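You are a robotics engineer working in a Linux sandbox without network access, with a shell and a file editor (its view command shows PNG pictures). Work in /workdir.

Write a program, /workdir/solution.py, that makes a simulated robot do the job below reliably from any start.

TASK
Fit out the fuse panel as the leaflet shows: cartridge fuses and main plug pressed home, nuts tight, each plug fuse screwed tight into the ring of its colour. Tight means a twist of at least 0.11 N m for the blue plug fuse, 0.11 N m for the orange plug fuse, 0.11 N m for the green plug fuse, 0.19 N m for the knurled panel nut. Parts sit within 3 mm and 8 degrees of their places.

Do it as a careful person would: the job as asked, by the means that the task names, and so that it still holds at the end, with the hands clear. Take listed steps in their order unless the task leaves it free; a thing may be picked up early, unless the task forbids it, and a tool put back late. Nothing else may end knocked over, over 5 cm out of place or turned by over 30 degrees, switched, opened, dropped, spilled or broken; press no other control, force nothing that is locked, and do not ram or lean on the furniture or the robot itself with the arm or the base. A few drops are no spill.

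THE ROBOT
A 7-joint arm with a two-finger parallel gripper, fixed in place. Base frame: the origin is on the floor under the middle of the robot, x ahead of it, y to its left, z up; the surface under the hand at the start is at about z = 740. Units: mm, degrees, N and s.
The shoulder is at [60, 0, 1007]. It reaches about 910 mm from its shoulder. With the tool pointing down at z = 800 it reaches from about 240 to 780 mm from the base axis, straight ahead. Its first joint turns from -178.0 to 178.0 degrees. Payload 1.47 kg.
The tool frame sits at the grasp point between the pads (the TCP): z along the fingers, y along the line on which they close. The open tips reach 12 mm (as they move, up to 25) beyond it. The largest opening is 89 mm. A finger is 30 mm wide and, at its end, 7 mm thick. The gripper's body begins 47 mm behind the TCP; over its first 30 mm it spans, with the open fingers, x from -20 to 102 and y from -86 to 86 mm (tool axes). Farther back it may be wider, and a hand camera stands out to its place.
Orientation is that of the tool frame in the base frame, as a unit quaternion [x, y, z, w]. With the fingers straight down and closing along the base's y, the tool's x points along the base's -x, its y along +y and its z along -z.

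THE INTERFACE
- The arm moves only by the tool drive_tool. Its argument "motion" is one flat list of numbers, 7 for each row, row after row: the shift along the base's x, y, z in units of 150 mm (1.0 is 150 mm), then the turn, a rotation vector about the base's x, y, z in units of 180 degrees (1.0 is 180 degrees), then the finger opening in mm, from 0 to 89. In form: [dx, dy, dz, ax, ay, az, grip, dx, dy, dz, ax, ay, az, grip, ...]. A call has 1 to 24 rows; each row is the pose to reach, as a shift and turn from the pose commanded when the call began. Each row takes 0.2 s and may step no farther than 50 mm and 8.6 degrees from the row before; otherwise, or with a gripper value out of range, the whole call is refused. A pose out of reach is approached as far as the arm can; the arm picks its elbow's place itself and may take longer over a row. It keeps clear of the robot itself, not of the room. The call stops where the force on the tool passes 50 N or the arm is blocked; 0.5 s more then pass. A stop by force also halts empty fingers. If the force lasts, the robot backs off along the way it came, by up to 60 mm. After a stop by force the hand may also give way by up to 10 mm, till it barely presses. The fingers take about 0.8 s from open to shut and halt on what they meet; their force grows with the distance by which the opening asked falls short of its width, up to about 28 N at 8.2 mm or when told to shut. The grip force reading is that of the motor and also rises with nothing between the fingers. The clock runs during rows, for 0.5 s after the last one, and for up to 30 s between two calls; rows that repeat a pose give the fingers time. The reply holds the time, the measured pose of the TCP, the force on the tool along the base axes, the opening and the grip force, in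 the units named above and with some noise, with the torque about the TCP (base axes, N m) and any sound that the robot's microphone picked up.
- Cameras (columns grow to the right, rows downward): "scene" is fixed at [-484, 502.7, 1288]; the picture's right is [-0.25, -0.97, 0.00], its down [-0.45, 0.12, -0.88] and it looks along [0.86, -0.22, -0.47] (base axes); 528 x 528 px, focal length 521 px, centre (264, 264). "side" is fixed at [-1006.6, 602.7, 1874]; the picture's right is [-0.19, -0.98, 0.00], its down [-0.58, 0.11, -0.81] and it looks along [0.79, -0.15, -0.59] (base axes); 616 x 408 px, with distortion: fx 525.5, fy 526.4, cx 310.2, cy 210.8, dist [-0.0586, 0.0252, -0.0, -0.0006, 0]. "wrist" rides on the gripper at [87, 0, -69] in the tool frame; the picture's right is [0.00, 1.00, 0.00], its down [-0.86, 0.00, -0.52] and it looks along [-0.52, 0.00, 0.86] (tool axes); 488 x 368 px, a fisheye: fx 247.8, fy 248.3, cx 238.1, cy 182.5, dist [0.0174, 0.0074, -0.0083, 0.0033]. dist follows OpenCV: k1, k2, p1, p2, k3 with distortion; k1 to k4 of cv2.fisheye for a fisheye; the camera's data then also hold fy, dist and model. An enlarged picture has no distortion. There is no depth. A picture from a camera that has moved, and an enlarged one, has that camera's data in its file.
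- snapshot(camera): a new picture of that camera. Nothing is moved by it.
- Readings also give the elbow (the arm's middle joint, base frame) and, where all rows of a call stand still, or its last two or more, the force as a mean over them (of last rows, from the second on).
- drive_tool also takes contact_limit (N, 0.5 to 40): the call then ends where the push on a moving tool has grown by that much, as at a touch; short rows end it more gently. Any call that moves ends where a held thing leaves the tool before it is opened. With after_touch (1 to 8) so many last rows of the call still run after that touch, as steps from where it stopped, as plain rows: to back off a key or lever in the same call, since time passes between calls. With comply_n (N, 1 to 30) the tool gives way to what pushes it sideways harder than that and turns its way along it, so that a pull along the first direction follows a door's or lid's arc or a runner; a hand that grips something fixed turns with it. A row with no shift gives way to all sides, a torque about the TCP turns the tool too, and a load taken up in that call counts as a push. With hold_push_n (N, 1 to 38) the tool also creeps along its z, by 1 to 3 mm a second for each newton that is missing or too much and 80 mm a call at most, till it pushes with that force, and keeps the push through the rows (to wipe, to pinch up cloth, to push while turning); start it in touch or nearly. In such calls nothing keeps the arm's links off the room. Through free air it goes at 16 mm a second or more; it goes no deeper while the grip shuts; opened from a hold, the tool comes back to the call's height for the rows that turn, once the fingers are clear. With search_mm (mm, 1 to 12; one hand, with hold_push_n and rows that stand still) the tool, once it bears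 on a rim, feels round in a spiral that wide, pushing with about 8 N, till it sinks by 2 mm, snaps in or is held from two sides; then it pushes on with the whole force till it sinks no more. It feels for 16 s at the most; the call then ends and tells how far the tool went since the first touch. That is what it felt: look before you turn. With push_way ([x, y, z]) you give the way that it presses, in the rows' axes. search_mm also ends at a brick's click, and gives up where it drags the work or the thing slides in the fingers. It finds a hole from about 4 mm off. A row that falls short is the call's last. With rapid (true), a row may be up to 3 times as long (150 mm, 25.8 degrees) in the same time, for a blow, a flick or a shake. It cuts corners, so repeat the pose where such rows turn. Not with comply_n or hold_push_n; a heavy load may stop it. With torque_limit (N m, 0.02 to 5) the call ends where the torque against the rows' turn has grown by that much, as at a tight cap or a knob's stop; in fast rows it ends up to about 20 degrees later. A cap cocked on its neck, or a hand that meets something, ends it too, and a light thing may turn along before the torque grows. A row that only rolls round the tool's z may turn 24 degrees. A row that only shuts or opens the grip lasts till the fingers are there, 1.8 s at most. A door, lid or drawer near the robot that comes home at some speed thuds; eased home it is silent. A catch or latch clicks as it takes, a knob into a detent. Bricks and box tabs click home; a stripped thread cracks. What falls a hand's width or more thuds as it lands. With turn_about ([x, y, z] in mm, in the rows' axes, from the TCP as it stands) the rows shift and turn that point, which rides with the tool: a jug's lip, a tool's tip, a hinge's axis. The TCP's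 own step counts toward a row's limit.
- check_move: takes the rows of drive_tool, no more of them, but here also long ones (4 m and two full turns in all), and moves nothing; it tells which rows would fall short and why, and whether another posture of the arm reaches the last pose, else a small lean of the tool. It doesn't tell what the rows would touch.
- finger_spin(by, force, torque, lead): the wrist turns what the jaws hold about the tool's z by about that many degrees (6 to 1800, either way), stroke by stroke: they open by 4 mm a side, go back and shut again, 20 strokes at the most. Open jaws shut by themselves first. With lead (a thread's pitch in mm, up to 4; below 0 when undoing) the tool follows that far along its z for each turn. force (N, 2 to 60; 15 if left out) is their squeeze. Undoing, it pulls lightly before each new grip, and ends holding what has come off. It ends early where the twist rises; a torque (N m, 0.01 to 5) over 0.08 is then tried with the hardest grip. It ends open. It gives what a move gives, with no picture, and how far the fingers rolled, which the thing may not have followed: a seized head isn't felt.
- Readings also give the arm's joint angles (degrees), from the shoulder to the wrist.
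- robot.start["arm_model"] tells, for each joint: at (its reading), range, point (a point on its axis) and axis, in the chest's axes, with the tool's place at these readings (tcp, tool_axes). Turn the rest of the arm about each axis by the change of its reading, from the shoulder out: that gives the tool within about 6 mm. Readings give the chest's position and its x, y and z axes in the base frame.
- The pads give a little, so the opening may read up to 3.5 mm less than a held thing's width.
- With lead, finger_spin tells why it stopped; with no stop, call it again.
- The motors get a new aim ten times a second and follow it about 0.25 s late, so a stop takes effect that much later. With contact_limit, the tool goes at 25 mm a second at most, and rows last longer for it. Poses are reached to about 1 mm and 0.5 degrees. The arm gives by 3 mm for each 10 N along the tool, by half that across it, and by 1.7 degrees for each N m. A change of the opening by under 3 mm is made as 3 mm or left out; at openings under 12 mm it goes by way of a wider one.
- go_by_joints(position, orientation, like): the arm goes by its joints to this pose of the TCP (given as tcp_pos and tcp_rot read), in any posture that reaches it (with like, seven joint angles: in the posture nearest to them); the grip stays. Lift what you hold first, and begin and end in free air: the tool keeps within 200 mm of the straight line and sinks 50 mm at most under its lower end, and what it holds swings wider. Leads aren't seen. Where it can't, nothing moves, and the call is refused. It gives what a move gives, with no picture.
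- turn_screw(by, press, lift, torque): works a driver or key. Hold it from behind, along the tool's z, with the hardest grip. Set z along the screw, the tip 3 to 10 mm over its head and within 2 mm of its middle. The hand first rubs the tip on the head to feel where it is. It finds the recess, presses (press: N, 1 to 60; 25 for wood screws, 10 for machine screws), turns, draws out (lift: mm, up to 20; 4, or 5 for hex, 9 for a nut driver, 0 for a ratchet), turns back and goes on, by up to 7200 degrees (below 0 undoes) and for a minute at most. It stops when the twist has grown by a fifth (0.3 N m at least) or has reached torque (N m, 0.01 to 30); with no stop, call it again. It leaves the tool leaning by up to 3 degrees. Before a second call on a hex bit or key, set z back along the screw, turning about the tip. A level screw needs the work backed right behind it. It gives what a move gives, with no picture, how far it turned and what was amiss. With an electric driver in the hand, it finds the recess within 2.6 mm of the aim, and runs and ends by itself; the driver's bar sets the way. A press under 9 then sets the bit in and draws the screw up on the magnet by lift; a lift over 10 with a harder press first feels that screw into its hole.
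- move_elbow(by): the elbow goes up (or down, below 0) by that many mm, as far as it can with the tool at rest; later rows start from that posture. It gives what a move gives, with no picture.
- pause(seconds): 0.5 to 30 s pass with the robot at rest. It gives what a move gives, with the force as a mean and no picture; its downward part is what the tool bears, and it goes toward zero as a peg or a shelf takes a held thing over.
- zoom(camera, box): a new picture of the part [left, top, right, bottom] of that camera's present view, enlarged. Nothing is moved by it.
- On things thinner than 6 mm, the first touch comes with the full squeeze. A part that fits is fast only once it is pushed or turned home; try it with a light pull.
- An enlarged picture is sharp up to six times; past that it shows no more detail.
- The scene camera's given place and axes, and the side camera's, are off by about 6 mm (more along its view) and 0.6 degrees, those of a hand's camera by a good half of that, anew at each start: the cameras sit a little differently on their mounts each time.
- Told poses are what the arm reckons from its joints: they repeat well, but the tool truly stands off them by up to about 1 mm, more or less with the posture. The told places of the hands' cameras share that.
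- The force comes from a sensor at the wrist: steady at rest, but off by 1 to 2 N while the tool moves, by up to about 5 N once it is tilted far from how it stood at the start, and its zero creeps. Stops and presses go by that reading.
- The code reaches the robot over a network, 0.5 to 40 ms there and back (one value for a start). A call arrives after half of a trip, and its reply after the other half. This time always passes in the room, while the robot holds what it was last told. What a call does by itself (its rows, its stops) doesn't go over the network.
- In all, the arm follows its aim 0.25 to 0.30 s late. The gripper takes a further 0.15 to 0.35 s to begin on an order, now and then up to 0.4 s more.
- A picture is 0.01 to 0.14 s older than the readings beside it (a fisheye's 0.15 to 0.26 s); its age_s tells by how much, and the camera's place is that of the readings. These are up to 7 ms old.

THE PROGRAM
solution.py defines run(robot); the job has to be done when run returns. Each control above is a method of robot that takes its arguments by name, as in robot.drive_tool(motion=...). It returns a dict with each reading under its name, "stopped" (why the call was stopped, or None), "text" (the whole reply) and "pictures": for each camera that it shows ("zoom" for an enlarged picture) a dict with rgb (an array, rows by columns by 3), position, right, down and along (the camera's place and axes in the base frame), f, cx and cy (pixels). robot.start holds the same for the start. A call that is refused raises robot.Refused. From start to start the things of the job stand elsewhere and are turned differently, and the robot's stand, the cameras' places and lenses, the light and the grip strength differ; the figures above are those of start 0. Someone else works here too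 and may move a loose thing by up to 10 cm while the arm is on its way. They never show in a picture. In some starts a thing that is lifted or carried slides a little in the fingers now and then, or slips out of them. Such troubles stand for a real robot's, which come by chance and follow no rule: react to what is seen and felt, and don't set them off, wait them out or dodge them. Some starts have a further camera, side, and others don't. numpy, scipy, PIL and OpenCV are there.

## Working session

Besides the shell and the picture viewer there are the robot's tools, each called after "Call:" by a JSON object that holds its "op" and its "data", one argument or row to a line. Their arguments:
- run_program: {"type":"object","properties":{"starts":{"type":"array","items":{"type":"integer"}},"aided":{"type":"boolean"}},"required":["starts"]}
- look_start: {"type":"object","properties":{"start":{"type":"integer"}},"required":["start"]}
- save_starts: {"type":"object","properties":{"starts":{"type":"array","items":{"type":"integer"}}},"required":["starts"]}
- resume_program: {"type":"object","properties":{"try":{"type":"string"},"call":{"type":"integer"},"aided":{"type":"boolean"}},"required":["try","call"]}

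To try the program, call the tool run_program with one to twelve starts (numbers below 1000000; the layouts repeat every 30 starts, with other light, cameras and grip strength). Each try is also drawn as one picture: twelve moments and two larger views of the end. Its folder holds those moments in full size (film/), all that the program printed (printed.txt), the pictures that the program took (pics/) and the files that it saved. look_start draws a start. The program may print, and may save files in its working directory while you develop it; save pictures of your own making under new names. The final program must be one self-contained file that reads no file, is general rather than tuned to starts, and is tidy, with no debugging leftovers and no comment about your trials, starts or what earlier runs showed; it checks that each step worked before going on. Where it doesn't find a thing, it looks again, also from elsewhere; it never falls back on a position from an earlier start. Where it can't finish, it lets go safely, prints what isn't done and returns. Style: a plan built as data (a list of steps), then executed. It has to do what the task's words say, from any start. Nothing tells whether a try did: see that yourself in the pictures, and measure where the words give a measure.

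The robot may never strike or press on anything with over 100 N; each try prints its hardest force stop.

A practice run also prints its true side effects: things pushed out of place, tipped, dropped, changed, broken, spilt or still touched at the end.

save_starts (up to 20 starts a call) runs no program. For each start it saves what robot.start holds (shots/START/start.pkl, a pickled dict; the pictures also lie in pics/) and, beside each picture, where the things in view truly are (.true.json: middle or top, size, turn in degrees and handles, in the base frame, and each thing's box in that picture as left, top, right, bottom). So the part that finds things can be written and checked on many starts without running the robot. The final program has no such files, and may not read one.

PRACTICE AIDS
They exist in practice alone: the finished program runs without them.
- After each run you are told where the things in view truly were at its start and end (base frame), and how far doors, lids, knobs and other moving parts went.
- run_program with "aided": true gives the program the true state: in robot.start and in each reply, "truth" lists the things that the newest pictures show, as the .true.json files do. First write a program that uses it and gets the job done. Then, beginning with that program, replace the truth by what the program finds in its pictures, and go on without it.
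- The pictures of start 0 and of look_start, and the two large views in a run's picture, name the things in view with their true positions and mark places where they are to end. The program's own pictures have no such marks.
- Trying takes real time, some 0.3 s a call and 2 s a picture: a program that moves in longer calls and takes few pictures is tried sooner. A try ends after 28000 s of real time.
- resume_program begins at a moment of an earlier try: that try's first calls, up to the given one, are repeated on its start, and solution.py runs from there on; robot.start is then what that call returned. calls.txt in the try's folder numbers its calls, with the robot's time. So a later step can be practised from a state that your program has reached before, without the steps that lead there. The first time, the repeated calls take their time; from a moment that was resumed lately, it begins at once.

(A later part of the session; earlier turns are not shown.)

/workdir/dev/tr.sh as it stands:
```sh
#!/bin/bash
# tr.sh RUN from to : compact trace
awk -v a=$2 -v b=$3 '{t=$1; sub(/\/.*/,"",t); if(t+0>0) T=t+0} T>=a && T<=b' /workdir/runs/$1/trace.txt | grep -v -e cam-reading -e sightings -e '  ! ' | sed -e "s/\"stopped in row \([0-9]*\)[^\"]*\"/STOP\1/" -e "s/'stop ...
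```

View /workdir/runs/051_start116/film.png

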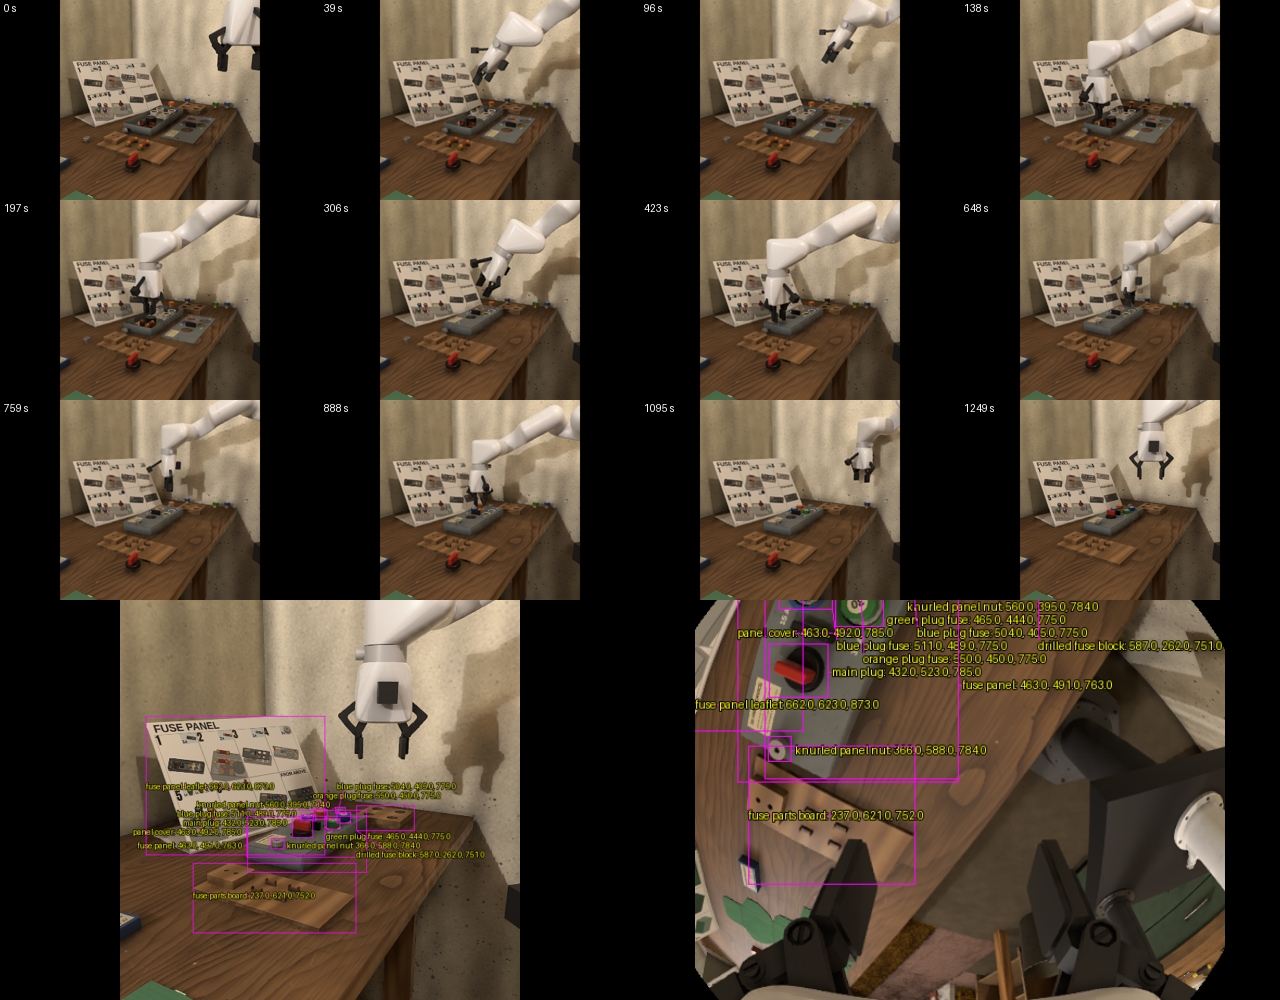

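```bash
cd /workdir; awk -F/ '$1>=235 && $1<=290' runs/051_start116/log.txt | grep -E "cover" | cut -c1-150; awk -F/ '$1>=212 && $1<=275' runs/051_start112/log.txt | grep -E "examine|sightings" | cut -c1-250; cat src/a_geometry.py src/b_shapes.py
```

```text
235/230 >> cover: the fingers did not close on the part
235/230 ===== cover 1
254/247 cover 0.80 [ -26.39 -144.56    0.24   -0.42   -0.19    0.55]
269/259 examine cover 0.19 at [ 0.1 -3.5 32.4] tilt 2.2
274/266 examine cover 0.94 at [ -25.2 -144.8   -0.2] tilt 0.1
290/279 in hand cover 0.94 0.94 [ 0.05 -0.23  0.07 -0.07 -0.14  0.  ] held [-0.06  3.28 30.22] at [-0.1 -0.4 70.3] tilt 0.3
228/218 sightings [('main ', 0.33, -230, -222), ('blue ', 0.58, 300, -185), ('blue ', 0.54, 235, 50), ('orang', 0.52, 230, -202), ('green', 0.61, 360, -5), ('green', 0.2, -508, -132), ('nut', 0.87, -258, -60), ('nut', 0.86, -233, 38), ('nut', 0.57, -
242/229 examine nut 0.95 at [-257.7  -59.6   16.1] tilt 1.3
246/233 examine nut 0.89 at [-257.3  -59.5   15.7] tilt 2.1
"""Fit out the fuse panel: cartridge fuses, cover, nuts, plug fuses, main plug.

Lengths are in mm and angles in degrees. A pose is a 4 x 4 matrix in the base frame.
"""
import itertools
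from contextlib import suppress
from dataclasses import dataclass, replace
from functools import cache, cached_property
from typing import NamedTuple, Optional, Union

import cv2
import numpy as np
from scipy.ndimage import map_coordinates
from scipy.spatial.transform import Rotation
from scipy.stats import siegelslopes

BENCH = 740.0
UP = np.array([0.0, 0.0, 1.0])


class Trouble(Exception):
    """An attempt did not work out."""


MISHAPS = (Trouble, ValueError, cv2.error)  # a picture that shows nothing of use can also upset the arithmetic


# ---------------------------------------------------------------- geometry

def frame(at=(0, 0, 0), axes=None):
    pose = np.eye(4)
    pose[:3, 3] = at
    if axes is not None:
        pose[:3, :3] = axes
    return pose


def shift(x=0.0, y=0.0, z=0.0):
    return frame((x, y, z))


def spin(x=0.0, y=0.0, z=0.0):
    """The turn by this rotation vector."""
    return frame(axes=cv2.Rodrigues(np.radians([x, y, z]))[0])


def nudge(six):
    return shift(*six[:3]) @ spin(*six[3:])


def inverse(pose):
    return np.linalg.inv(pose)


def carry(pose, points):
    return np.asarray(points, float) @ pose[:3, :3].T + pose[:3, 3]


def turned(pose, turn):
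    """The pose after a turn, given in base axes, about its own origin."""
    return frame(pose[:3, 3], turn[:3, :3] @ pose[:3, :3])


def turn_between(old, new):
    return Rotation.from_matrix(new[:3, :3] @ old[:3, :3].T).as_rotvec(degrees=True)


def unit(vector):
    return vector / np.maximum(np.linalg.norm(vector, axis=-1, keepdims=True), 1e-9)


def angle(a, b):
    return np.degrees(np.arccos(np.clip(np.sum(unit(a) * unit(b), axis=-1), -1, 1)))


def swing(a, b):
    """The shortest turn that takes direction a to direction b."""
    return spin(*unit(np.cross(a, b)) * angle(a, b))


def bearing(vector):
    return np.degrees(np.arctan2(vector[1], vector[0]))


def wrap(degrees):
    return (degrees + 180) % 360 - 180


def apart(a, b):
    return np.linalg.norm(a[:3, 3] - b[:3, 3])


def ramp(value, low, high):
    return np.clip((value - low) / (high - low), 0, 1)


DOWN = spin(x=180)


# ---------------------------------------------------------------- shapes
# A shape is a list of convex pieces (look, corner points), painted in this order.

def lathe(*profile, at=(0, 0), sides=32):
    """A body of revolution through these (radius, height) pairs."""
    turn = np.arange(sides) * 2 * np.pi / sides
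    return np.vstack([np.c_[at[0] + r * np.cos(turn), at[1] + r * np.sin(turn), np.full(sides, z)]
                      for r, z in profile])


def slab(xs, ys, zs, corner=0.0):
    """A box between these bounds, its upright edges rounded by `corner`."""
    if not corner:
        return np.array(list(itertools.product(xs, ys, zs)), float)
    centres = itertools.product((xs[0] + corner, xs[1] - corner), (ys[0] + corner, ys[1] - corner))
    return np.vstack([lathe(*[(corner, z) for z in zs], at=c, sides=12) for c in centres])


def scatter(solid, spacing):
    """Points all over a convex solid, about this far apart."""
    corners = solid[np.unique(np.round(solid / spacing * 1.5), axis=0, return_index=True)[1]]
    shares = np.linspace(0, 1, int(np.ptp(solid, axis=0).max() / spacing * 1.5) + 2)[:, None, None, None]
    points = np.vstack([corners, (corners + shares * (corners[:, None] - corners)).reshape(-1, 3)])
    kept = np.unique(np.round(points / spacing), axis=0, return_index=True)[1]
    return np.vstack([corners, points[kept[kept >= len(corners)]]])


def moved(shape, pose, plain=False):
    return [(None if plain else look, carry(pose, points)) for look, points in shape]


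def standing_on(look, shape, margin):
    """The shape with a rim of its surroundings."""
    points = np.vstack([points for _, points in shape])
    low, high = points.min(0) - margin, points.max(0) + margin
    return [(look, slab((low[0], high[0]), (low[1], high[1]), (0,)))] + shape


SOCKETS = [(35, 32), (90, 32), (35, -32), (90, -32)]
STUDS = [(-137, 0), (137, 0)]
CLIPS = [(-96.6, 26.1), (-96.6, -26.1)]
MAIN_SOCKET = (-45, 0)
CLEARING = -62  # where a cartridge that lies along a side wall has room for a finger at either end
RIM, SOCKET_TOP, COVER_TOP, STUD_TOP = 34.0, 36.0, 37.0, 45.5

CLIP_BLOCKS = [[carry(shift(x, y) @ spin(z=turn), slab((inner, 29), (-10.1, 10.1), heights))
                for inner, heights in ((14, (10, 15)), (17, (25.5,)))] for x, y in CLIPS for turn in (0, 180)]
PANEL_CASE = [
    ('grey', slab((-151.7, 151.7), (-65.8, 65.8), (0, RIM), 6)),
    ('dark', slab((-149.5, 149.5), (-63.2, 63.2), (RIM - 0.3,), 3)),
    ('light', slab((11, 114.2), (-57.9, 57.9), (4, 15))),
    *[('copper', np.vstack(blocks)) for blocks in CLIP_BLOCKS],
    *[(None, lathe((18.7, 15), (18.7, SOCKET_TOP), at=at)) for at in SOCKETS],
    (None, lathe((22, 10), (22, SOCKET_TOP), at=MAIN_SOCKET)),
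]
PANEL_TOPS = [
    *[piece for at in SOCKETS for piece in (('light', lathe((18.9, SOCKET_TOP), at=at)),
                                            ('dark', lathe((13.4, SOCKET_TOP - 1), at=at)))],
    (None, lathe((22, SOCKET_TOP), at=MAIN_SOCKET)),
    *[('dark', lathe((3.1, SOCKET_TOP + 0.6), at=(MAIN_SOCKET[0], y))) for y in (-11, 11)],
    *[(None, lathe((radius, RIM - 1), (radius, top), at=at))
      for at in STUDS for radius, top in ((6, RIM), (3.2, STUD_TOP))],
]
PANEL = PANEL_CASE + PANEL_TOPS
PANEL_SOLIDS = [
    slab((-152, 152), (-66, 66), (0, 7)),
    slab((-130, -63), (-41, 41), (0, 10)),
    *[slab((-152, 152), (63 * side, 71 * side), (0, RIM)) for side in (-1, 1)],
    *[slab((149 * side, 157 * side), (-66, 66), (0, RIM)) for side in (-1, 1)],
    *[block for blocks in CLIP_BLOCKS for block in blocks],
    *[points for look, points in PANEL[2:] if look != 'copper'],
]

COVER_PLATE = [
    ('grey', slab((-152.1, 152.1), (-66.1, 66.1), (0, 3), 6)),
    ('light', slab((-130.3, -73.3), (20, 56.2), (3,))),
    *[piece for at in SOCKETS for piece in (('ring', lathe((25.9, 3), at=at)), (None, lathe((21.5, 3), at=at)))],
    (None, lathe((23.5, 3), at=MAIN_SOCKET)),
]
HANDLE_X = -3.5
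COVER_HANDLE = [('black', slab((HANDLE_X - 4.8, HANDLE_X + 4.8), (-21.5, 21.5), (3, 22.5)))]
COVER = COVER_PLATE + COVER_HANDLE

CARTRIDGE = [
    ('brass', lathe((6.6, -25.3), (7, -24.7), (7, -13.3))),
    ('red', lathe((6.6, -13.3), (6.6, 13.3))),
    ('brass', lathe((7, 13.3), (7, 24.7), (6.6, 25.3))),
]
NUT = [
    ('dark', lathe((3.3, -7.3))),
    ('steel', lathe((7.5, -7.3), (7.5, -2.3))),
    ('steel', lathe((12.2, -2.3), (12.2, 6), (11.9, 7.3))),
    ('polish', lathe((12.05, 6.5))),
    ('dark', lathe((3.35, 6.4))),
]
MAIN_PLUG = [
    *[('copper', lathe((2, -22), (3, -21), (3, -7), at=(x, 0), sides=12)) for x in (-11, 11)],
    ('black', lathe((21.25, -7), (21.25, 0.8), (19.75, 2.3))),
    ('ruddy', np.vstack([slab((-18.8, 18.8), (-5.9, 5.9), (3.3, 20.5), 2),
                         slab((-17.3, 17.3), (-4.4, 4.4), (22.2,), 1)])),
]


def plug_fuse(colour):
    return [('brass', lathe((4.5, -18), (9.8, -15), (12.9, -12), (12.9, 3.8))),
            (colour, lathe((16.3, 3.8), (16.3, 16.5), (15.1, 18))),
            ('label', lathe((9.6, 18.3)))]


BOARD = [
    ('pine', slab((-58, 58), (-125, 125), (0, 8))),
    (None, slab((-31, 31), (61, 121), (0, 24))),
    *[('dark', lathe((3.5, 24), at=(0, y))) for y in (80, 102)],
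    *[(None, slab(xs, (y - 10, y + 10), (0, 14))) for y in (18.5, -29) for xs in ((-24, -15), (15, 24))],
]
BOARD_SIGN = [(None, slab((-50, 50), (-70, 60), (0,))),
              *[piece for y in (18.5, -29) for piece in moved(CARTRIDGE, shift(0, y, 21) @ spin(y=90))]]
BLOCK = [
    ('pine', slab((-58, 58), (-62, 62), (0, 22))),
    *[('dark', lathe((13.5, 22), at=at)) for at in itertools.product((-30, 30), (-32, 32))],
]
CARTON = [('navy', slab((-42.5, 42.5), (-20, 20), (0, 19))), ('light', slab((-37, 37), (-14, 14), (19,)))]
LEAFLET = [('label', np.vstack([slab((-210, 210), (0,), (0,)), slab((-210, 210), (134,), (265,))]))]
LEAFLET_FOOT = [('grey', slab((-207, 207), (0, 16), (0,))), ('wood', slab((-230, 230), (-18, -2), (0,)))]
LEAFLET_BODY = np.vstack([LEAFLET[0][1], slab((-210, 210), (193,), (0,))])
LEAFLET_SOLIDS = [slab((-212, 212), (y - 2, 195), (2 * y + 10,)) for y in range(0, 135, 5)]


def tip_reach(opening):
    """How far the fingertips stand beyond the TCP."""
    return np.sqrt(55 ** 2 - (opening / 2 - 9.03) ** 2) - 30.04


def finger_solids(opening):
    inner, tip = opening / 2, tip_reach(opening)
    knee_y, knee_z = 55 + 0.35 * opening, -45 - 0.28 * opening
    end = slab((-15, 15), (inner, inner + 7), (tip, tip - 8))
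    blade = slab((-15, 15), (inner, inner + 13.5), (tip - 8, tip - 38))
    link = np.vstack([slab((-13, 13), (inner + 2, inner + 18), (tip - 40,)),
                      slab((-13, 13), (knee_y,), (knee_z - 8, knee_z + 8)),
                      slab((-13, 13), (15,), (-70,))])
    return [solid * (1, side, 1) for solid in (end, blade, link) for side in (-1, 1)]


PALM = np.vstack([slab((-23, 23), (-51, 51), (-47,)), slab((-27, 27), (-51, 51), (-75,))])
HAND_SOLIDS = [
    np.vstack([slab((-23, 23), (-51, 51), (-47,)), slab((-37, 37), (-51, 51), (-152,))]),
    slab((-57, -34), (-18, 18), (-122, -83)),
    slab((30, 110), (-14, 14), (-102, -64)),
    slab((-50, 50), (-52, 52), (-300, -170)),
]


@cache
def hand_cloud(opening):
    """Points on the two pads, and on the rest of the hand."""
    fingers = finger_solids(opening)
    return (np.vstack([scatter(solid, 6) for solid in fingers[:4]]),
            np.vstack([scatter(solid, 22) for solid in fingers[4:] + HAND_SOLIDS]))


@cache
def pad_track(opening):
    """Dense points all over what the pads sweep as they come in along the fingers."""
    across, tip = np.linspace(-15, 15, 21), tip_reach(opening)
    track = np.vstack([slab(across, opening / 2 + np.linspace(0, thickness, 5), tip - np.arange(start, end, 2))
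                       for thickness, start, end in ((7, 0, 8), (13.5, 8, 60))])
    return np.vstack([track, track * (1, -1, 1)])
```

```bash
cd /workdir; cat src/e_motion.py; sed -n 1,95p src/d_parts.py
```

```text
# ---------------------------------------------------------------- the arm

SHOULDER = np.array([60.0, 0.0, 1007.0])
UPPER_ARM, FOREARM, ELBOW_KINK = 297.7, 351.2, 12.75
LONGEST_STRETCH, MOST_ROLL, MOST_LEAN = 648.0, 170.0, 52.0
GIVE = np.array([0.22, 0.22, 0.55])  # mm for each newton


def outward(points):
    return unit((points - SHOULDER) * (1, 1, 0))


class Posture(NamedTuple):
    """How the arm stands, in its plain posture, to bring the tool to a pose."""
    stretch: np.ndarray  # how far the wrist is from the shoulder
    bend: np.ndarray  # the last joint but one; near zero, a sideways lean spins the wrist round
    roll: np.ndarray  # the last joint
    lean: np.ndarray
    sideways: np.ndarray  # the part of the lean that is across the arm, to its left


def posture(tools):
    at, x, z = tools[..., :3, 3], tools[..., :3, 0], tools[..., :3, 2]
    ahead = outward(at)
    across = unit(ahead - z * np.sum(ahead * z, axis=-1, keepdims=True))
    wrist = at - 247 * z - 76 * across - SHOULDER
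    stretch = np.linalg.norm(wrist, axis=-1)
    fold = np.arccos(np.minimum((FOREARM ** 2 + stretch ** 2 - UPPER_ARM ** 2) / (2 * FOREARM * stretch), 1))
    dip = np.arctan2(-z[..., 2], np.sum(ahead * z, axis=-1))
    bend = np.degrees(dip - fold) + 90 - angle(wrist, UP) - ELBOW_KINK
    roll = np.degrees(np.arctan2(np.sum(np.cross(across, x) * z, axis=-1), np.sum(across * x, axis=-1)))
    return Posture(stretch, bend, roll, angle(z, -UP), 90 - angle(z, np.cross(UP, ahead)))


def strain(tools):
    """How awkward these poses are for the arm; infinite if they are beyond it."""
    stretch, bend, roll, lean, sideways = posture(tools)
    cost = (0.2 * lean + np.abs(sideways) * (0.15 + ramp(stretch, 560, 640)) + 15 * ramp(np.abs(roll), 140, MOST_ROLL)
            + 30 * ramp(stretch, 590, LONGEST_STRETCH) ** 2 + 30 * ramp(stretch, 330, 220) + 15 * ramp(bend, 10, -30))
    spun = np.clip(np.degrees(np.arctan2(sideways, bend)), -80, 80)
    most_roll = np.maximum(np.abs(roll) + np.abs(sideways), np.abs(roll - spun))
    able = (stretch < LONGEST_STRETCH) & (stretch > 210) & (lean < MOST_LEAN) & (most_roll < MOST_ROLL)
    return np.where(able, cost, np.inf)


def within_reach(tool):
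    """The pose, drawn in toward the robot if the arm would be fully stretched."""
    while posture(tool).stretch > LONGEST_STRETCH - 4 and np.hypot(*(tool[:3, 3] - SHOULDER)[:2]) > 300:
        tool = shift(*-outward(tool[:3, 3])) @ tool
    return tool


def plumb(tool):
    """The same pose with the fingers straight down."""
    return turned(tool, swing(tool[:3, 2], -UP))


def stance(tool):
    """A pose as its place, its lean (a rotation vector) and its roll from the way the arm points."""
    lean = swing(-UP, tool[:3, 2])
    yaw = bearing(lean[:3, :3].T @ tool[:3, 0])
    return np.r_[tool[:3, 3], turn_between(np.eye(4), lean)[:2], wrap(bearing(outward(tool[:3, 3])) - yaw)]


def from_stance(values):
    at, lean, roll = values[:3], values[3:5], values[5]
    return shift(*at) @ spin(*lean) @ spin(z=bearing(outward(at)) - roll) @ DOWN


def glide(stances, stride=36.0):
    """Rows through these stances, with a short halt at each."""
    rows = []
    for start, end in zip(stances, stances[1:]):
        way = end - start
        bearings = bearing(outward(np.linspace(start[:3], end[:3], 9)).T)
        swept = np.abs(8 * wrap(np.diff(bearings)) - way[5]).max()
        count = int(np.ceil(max(np.linalg.norm(way[:3]) / stride, np.hypot(swept, np.hypot(*way[3:5])) / 7.2)))
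        if count:
            rows += [from_stance(start + way * min(1, row / count)) for row in range(1, count + 2)]
    return rows or [from_stance(stances[-1])]


def line(start, end, stride):
    """Rows straight from one pose to another."""
    way, turn = end[:3, 3] - start[:3, 3], turn_between(start, end)
    count = max(1, int(np.ceil(max(np.linalg.norm(way) / stride, np.linalg.norm(turn) / 7))))
    return [shift(*way * row / count) @ turned(start, spin(*turn * row / count)) for row in range(1, count + 1)]


class Arm:
    """Drives the tool, and keeps the pose last asked for (aim) beside the one last read (pose)."""

    def __init__(self, robot):
        self.robot, self.opening, self.snaps = robot, min(89.0, robot.start['width']), 0
        self.note(robot.start)
        self.aim, self.fell_short = self.pose, False

    def note(self, reply):
        self.reply = reply
        self.pose = frame(reply['tcp_pos'], Rotation.from_quat(reply['tcp_rot']).as_matrix())
        self.force, self.twist = np.array(reply['contact_force']), reply['moment'][2]
        self.width, self.joints = reply['width'], reply['joint angles']
        self.snaps += 'snap' in reply['text'].partition('heard:')[2].partition('\n')[0]

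    @property
    def holding(self):
        return self.opening == 0 and self.width > 4

    def spans(self, width):
        return self.holding and -3.5 < self.width - width < 2.5

    @property
    def stance(self):
        """The stance of the aim, with the roll on the side where the last joint is."""
        values = stance(self.aim)
        values[5] = self.joints[6] + wrap(values[5] - self.joints[6])
        return values

    def call(self, control, **arguments):
        try:
            return getattr(self.robot, control)(**arguments)
        except self.robot.Refused as refusal:
            raise Trouble(f'{control} was refused: {refusal}') from refusal

    def drive(self, poses, **limits):
        """Runs through the poses. False if it was stopped on the way."""
        if self.follow(list(poses), limits):
            return True
        if 'near the robot' not in (self.reply['stopped'] or ''):
            return False
        self.raise_elbow()
        return self.rejoin(poses[self.progress(poses):], limits)

    def progress(self, poses):
        """Which of the poses the tool is nearest to."""
        return np.argmin([apart(pose, self.pose) + np.linalg.norm(turn_between(pose, self.pose)) for pose in poses])

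    def rejoin(self, poses, limits):
        return self.follow(line(self.aim, poses[0], 8) + poses[1:], limits)

    def retrace(self, poses):
        """Goes back to the first of the poses, through those that it has passed."""
        self.rejoin(poses[:max(1, self.progress(poses))][::-1], {})

    def follow(self, poses, limits):
        """Sends the poses as rows, in as many calls as it takes."""
        while poses:
            rows, swept, last = [], 0.0, self.aim
            while poses and len(rows) < 24 and swept < 155:
                swept += np.linalg.norm(turn_between(last, poses[0]))
                last = poses.pop(0)
                rows.append([*(last[:3, 3] - self.aim[:3, 3]) / 150, *turn_between(self.aim, last) / 180, self.opening])
            self.note(self.call('drive_tool', motion=[float(value) for row in rows for value in row], **limits))
            trace(self, rows, last, limits)  #DEV
            short = 'out of reach' in self.reply['text']
            self.fell_short |= short
            if short or self.reply['stopped']:
                self.aim = self.pose
                return False
            self.aim = last
        return True

    def rest(self, rows=2):
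        self.drive([self.aim] * rows)

    def fingers(self, opening):
        opening = float(np.clip(opening, 0, 89))
        if opening != self.opening:
            self.opening = opening
            self.rest(1)

    def reach(self, goal, stride=30.0, **limits):
        """Goes straight to a pose, making up for the little by which the arm now stands off its aim."""
        lag = np.clip(self.aim[:3, 3] - self.pose[:3, 3], -2, 2)
        aim = shift(*lag) @ turned(goal, spin(*np.clip(turn_between(self.pose, self.aim), -1, 1) * 0.5))
        return self.drive(line(self.aim, aim, stride), **limits)

    def bear(self, force, unloaded):
        """Pushes straight down, step by step, up to this force; then eases off where it is."""
        for _ in range(16):
            missing = (0, 0, force + 1) - (self.force - unloaded)
            if missing[2] < 1.5:
                break
            step = np.clip(-missing * GIVE, (-2, -2, -4.5), (2, 2, 0))
            if not self.drive(line(self.aim, shift(*step) @ self.aim, 3)):
                break
        reached = self.pose
        self.drive(line(self.aim, reached, 8))
        return reached

    def mean_twist(self, readings=6):
        twists = []
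        for _ in range(readings):
            self.rest(1)
            twists.append(self.twist)
        return np.mean(twists)

    @property
    def askew(self):
        """How far the first joint points past the wrist."""
        return abs(wrap(self.joints[0] - bearing(outward(carry(self.pose, (0, 0, -247))))))

    @property
    def tangled(self):
        """Whether the arm is far from its plain posture: the elbow has swung out or the wrist has turned over."""
        return self.fell_short or self.askew > 65 or (self.joints[5] < 0 and abs(self.joints[4]) > 80)

    def raise_elbow(self):
        if self.askew > 25:
            self.note(self.call('move_elbow', by=300))
            self.aim = self.pose if self.reply['stopped'] else self.aim
            trace(self, [], self.aim, 'elbow')  #DEV

    def unwind(self, goal):
        """Goes to a pose in the plain posture, the elbow over the line from shoulder to hand. For free air only."""
        like = [bearing(outward(goal[:3, 3])), 0, 0, 110, 0, 80, stance(goal)[5]]
        log('unwind', self.joints)  #DEV
        with suppress(Trouble):
            self.note(self.call('go_by_joints', position=goal[:3, 3].tolist(), like=[float(v) for v in like],
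                                orientation=Rotation.from_matrix(goal[:3, :3]).as_quat().tolist()))
            self.aim, self.fell_short = self.pose, False
            trace(self, [], self.aim, 'unwind')  #DEV


class Camera:
    """The camera on the hand."""

    def __init__(self, arm):
        self.arm = arm
        picture = arm.reply['pictures']['wrist']
        self.eye, self.calibrated = Eye(picture), False
        self.first = self.view(picture)
        self.mount = inverse(arm.pose) @ self.first.told

    def view(self, picture):
        hand = [carry(self.arm.pose, solid) for solid in finger_solids(self.arm.width) + [PALM]]
        return View(picture, self.eye, hand)

    def snapshot(self):
        return self.view(self.arm.call('snapshot', camera='wrist')['pictures']['wrist'])

    def close_up(self, point, radius):
        """A picture of what lies within this radius of the point."""
        local = carry(inverse(self.arm.pose @ self.mount), point)
        half = max(30.0, self.first.focal[0] * radius / np.linalg.norm(local))
        if half > 170:
            return self.snapshot()
        size = np.array(self.first.size[::-1])
        middle = np.clip(self.first.project(carry(self.first.told, local), told=True), half, size - half)
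        box = [int(round(edge)) for edge in (*middle - half, *middle + half)]
        return self.view(self.arm.call('zoom', camera='wrist', box=box)['pictures']['zoom'])

    def aimed_at(self, point, tool, distance):
        """The tool's pose, turned as given, in which the camera looks at the point from this far."""
        camera = tool[:3, :3] @ self.mount[:3]
        return frame(point - distance * camera[:, 2] - camera[:, 3], tool[:3, :3])


class Terrain:
    """A map of how high things stand, to tell how much room the hand has."""

    STEP, CORNER, SIZE = 1.5, np.array([-720.0, -480.0]), (660, 860)

    def __init__(self, ground, solids, loose=()):
        self.to_map = np.diag([1 / self.STEP, 1 / self.STEP, 1, 1]) @ shift(*-self.CORNER) @ inverse(ground)
        self.bare = firm = self.heights(solids)
        crowded = np.maximum(firm, self.heights(loose))
        self.tight, self.fair, self.wide, self.close, self.easy = (
            cv2.dilate(heights, cv2.getStructuringElement(cv2.MORPH_ELLIPSE, (size, size)))
            for heights, size in ((firm, 3), (firm, 5), (firm, 15), (crowded, 3), (crowded, 9)))

    def heights(self, solids):
        heights = np.zeros(self.SIZE, np.float32)
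        for solid in sorted((carry(self.to_map, solid) for solid in solids), key=lambda solid: solid[:, 2].max()):
            outline = cv2.convexHull(np.round(solid[:, :2] * 16).astype(np.int32))
            cv2.fillConvexPoly(heights, outline, float(solid[:, 2].max()), shift=4)
        return heights

    def above(self, heights, poses, points):
        """For each pose, how far the lowest of these points, carried by it, is above the map."""
        maps = (self.to_map @ np.reshape(poses, (-1, 4, 4))).astype(np.float32)
        x, y, z = np.moveaxis(maps[:, :3, :3] @ points.T.astype(np.float32) + maps[:, :3, 3:], 1, 0)
        rows, columns = (np.clip(v + 0.5, 0, size - 1).astype(int) for v, size in zip((y, x), self.SIZE))
        return (z - heights[rows, columns]).min(axis=1)

    def rest_point(self, point, kind):
        """About where the middle of a loose part is, if it lies at this place."""
        floor = point[2] - self.above(self.tight, shift(*point), np.zeros((1, 3)))[0]
        return np.r_[point[:2], min(floor, BENCH + COVER_TOP) + kind.stature / 2]

    def room(self, tools, opening, under_pads):
        pads, rest = hand_cloud(round(opening))
        return np.minimum(self.above(under_pads, tools, pads), self.above(self.wide, tools, rest) - 5)

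    def crowding(self, tools, width, gap):
        """The cost of holding something this wide at these poses, and of coming and going with the gap open."""
        if not len(tools):
            return np.zeros(0)
        firm = self.tight if gap > 5 else self.bare
        room = np.min([self.room(tools, width, firm),
                       *[self.room(tools @ shift(z=-back), width + gap, firm) for back in (0, 12, 30, 55)]], 0)
        hand = np.vstack(hand_cloud(round(width + gap)))
        brushes = [self.above(heights, tools, hand) < 0.8 for heights in (self.easy, self.close)]
        return np.where(room > 0.8, 12 * ramp(room, 3.5, 0.8) + np.dot((15, 45), brushes), np.inf)

    def grazing(self, tool, opening):
        """The cost of corners that the pads may catch on their way in, which only a closer check shows."""
        track = pad_track(round(opening))
        return sum(cost for heights, cost in ((self.fair, 30), (self.tight, 60), (self.bare, 250))
                   if self.above(heights, tool, track)[0] < 0.3)


BARE_FLOOR = Terrain(np.eye(4), [])


# ---------------------------------------------------------------- parts

@dataclass(frozen=True, eq=False)
class Grip:
    """A way to hold a part: the tool's pose in the part's frame."""
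    tool: np.ndarray
    width: float
    cost: float


def grips(anchor, width, pitches, depths, slides=(0, -7, 7), natural=0, cost=0.0):
    """Grips that close along the y of an anchor in the part, pitched about that line."""
    made = []
    for pitch, depth, slide in itertools.product(pitches, depths, slides):
        tool = anchor @ spin(y=pitch) @ DOWN @ shift(slide, 0, depth - tip_reach(width))
        lean = abs(pitch - natural)
        oddness = 8 * (lean > 5) + 0.3 * lean + 2 * abs(depth - depths[0]) + 1.5 * abs(slide)
        made.append(Grip(tool, width, cost + oddness))
    return made


def end_grips(length):
    """Grips along a part's axis, for when it lies with its side against something."""
    return [grip for tilt in (90, -90) for grip in grips(spin(x=tilt), length, [0], (5, 3), range(-12, 13, 6), cost=60)]


def attitudes(tilts, spins=(0,)):
    """Ways to lie on the bench: each tilt toward all sides, with these turns about the own axis."""
    return [spin(z=heading) @ spin(x=tilt) @ spin(z=own) for tilt in tilts for own in spins
            for heading in range(0, 360, 360 if tilt in (0, 180) else 24)]


@dataclass(frozen=True, eq=False)
class Kind:
    name: str
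    shape: list
    marks: list  # sets of (look, radius) by which it shows from afar
    usual: list  # attitudes to try first
    others: list
    twins: list  # turns that leave it as it was
    grips: list
    stature: float  # how high it stands on the bench
    lean: float  # how far the tool may lean as it puts the part in
    rests: list  # attitudes in which it stays put when set down, the best first
    entry: float  # how far above its seat it first meets the panel
    inside: float  # how far above its seat it is sure to have found its way in
    push: float = 0.0  # the force that it takes to get there
    round: bool = True

    @cached_property
    def points(self):
        return np.vstack([points for _, points in self.shape])

    @cached_property
    def radius(self):
        return np.linalg.norm(self.points, axis=1).max()

    @cached_property
    def holds(self):
        return np.array([grip.tool for grip in self.grips])

    @cached_property
    def widths(self):
        return np.array([grip.width for grip in self.grips])

    @cached_property
    def cloud(self):
        return np.vstack([scatter(points, 6 if self.radius < 50 else 12) for _, points in self.shape])

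    def resting(self, attitude):
        """The poses in which it lies in this attitude on a floor through the origin."""
        lift = -carry(attitude, self.points)[:, 2].min()
        return shift(z=lift) @ attitude @ np.array(self.twins)

    def tidy(self, pose):
        """The same pose; a round part is spun so that its x axis is level."""
        if not self.round or abs(pose[2, 2]) > 0.9999:
            return pose
        level = unit(np.cross(UP, pose[:3, 2]))
        return frame(pose[:3, 3], np.c_[level, np.cross(pose[:3, 2], level), pose[:3, 2]])

    def squared(self, pose, ground):
        """The pose without the slight tilt that measuring leaves on a round part that stands or lies flat."""
        tilt = angle(pose[:3, 2], UP)
        flat = 90 * round(tilt / 90)
        if not self.round or self.radius * np.radians(abs(tilt - flat)) > 1.2:
            return self.tidy(pose)
        heading = bearing(pose[:3, 2]) + 90 if flat == 90 else bearing(ground[:3, 0])
        return shift(*pose[:3, 3]) @ spin(z=heading) @ spin(x=flat)

    def nearest(self, pose, seat):
        """The pose on the seat that takes the least turning from this one."""
        twins = [seat @ twin for twin in self.twins]
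```

```bash
cd /workdir; bash dev/tr.sh 051_start116 227 237 200; cat dev/build.py
```

```text
 228.0 10 p [361.6 369.4 825.3] lag [0.74 -0.49 -0.23] F [0.0 0.4 0.1] Mz 0.0 w 25.6 q [68 14 -18 126 6 40 0] 
228/224 hover 0.89 [0.01 0.23 -0.1]
 230.0 3 {c: 5} p [363.3 368.9 791.8] lag [-0. 0.07 -0.06] F [-0.1 0.3 -0.1] Mz 0.0 w 25.6 q [67 18 -17 127 8 36 -1] 
 231.6 5 {c: 4} p [362.5 369.4 777.5] lag [0.09 0.12 -0.6] F [-0.1 0.4 0.0] Mz 0.0 w 25.6 q [67 20 -16 127 9 34 -2] 
 233.4 6 {c: 4} p [362.4 369.2 769.9] lag [0.3 0.35 -0.53] F [-0.1 0.4 0.0] Mz 0.0 w 25.6 q [66 21 -15 127 10 33 -2] 
 234.7 1 p [362.4 369.1 769.9] lag [0.3 0.45 -0.53] F [-0.1 0.4 -0.2] Mz 0.0 w 0.0 q [66 21 -15 127 10 33 -2] 
235/230 >> cover: the fingers did not close on the part
235/230 ===== cover 1
 235.7 2 p [362.4 369.1 769.9] lag [0.3 0.45 -0.53] F [-0.1 0.3 -0.1] Mz 0.0 w 0.0 q [66 21 -15 127 10 33 -2] 
import sys,glob,re
final='--final' in sys.argv
out=''
for f in sorted(glob.glob('/workdir/src/*.py')):
    if final and f.endswith('_dev.py'): continue
    for l in open(f):
        if '#DEV' in l and final: continue
        out+=l
open('/workdir/solution.py','w').write(out); open('/workdir/dev/sol.py','w').write(out)
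```

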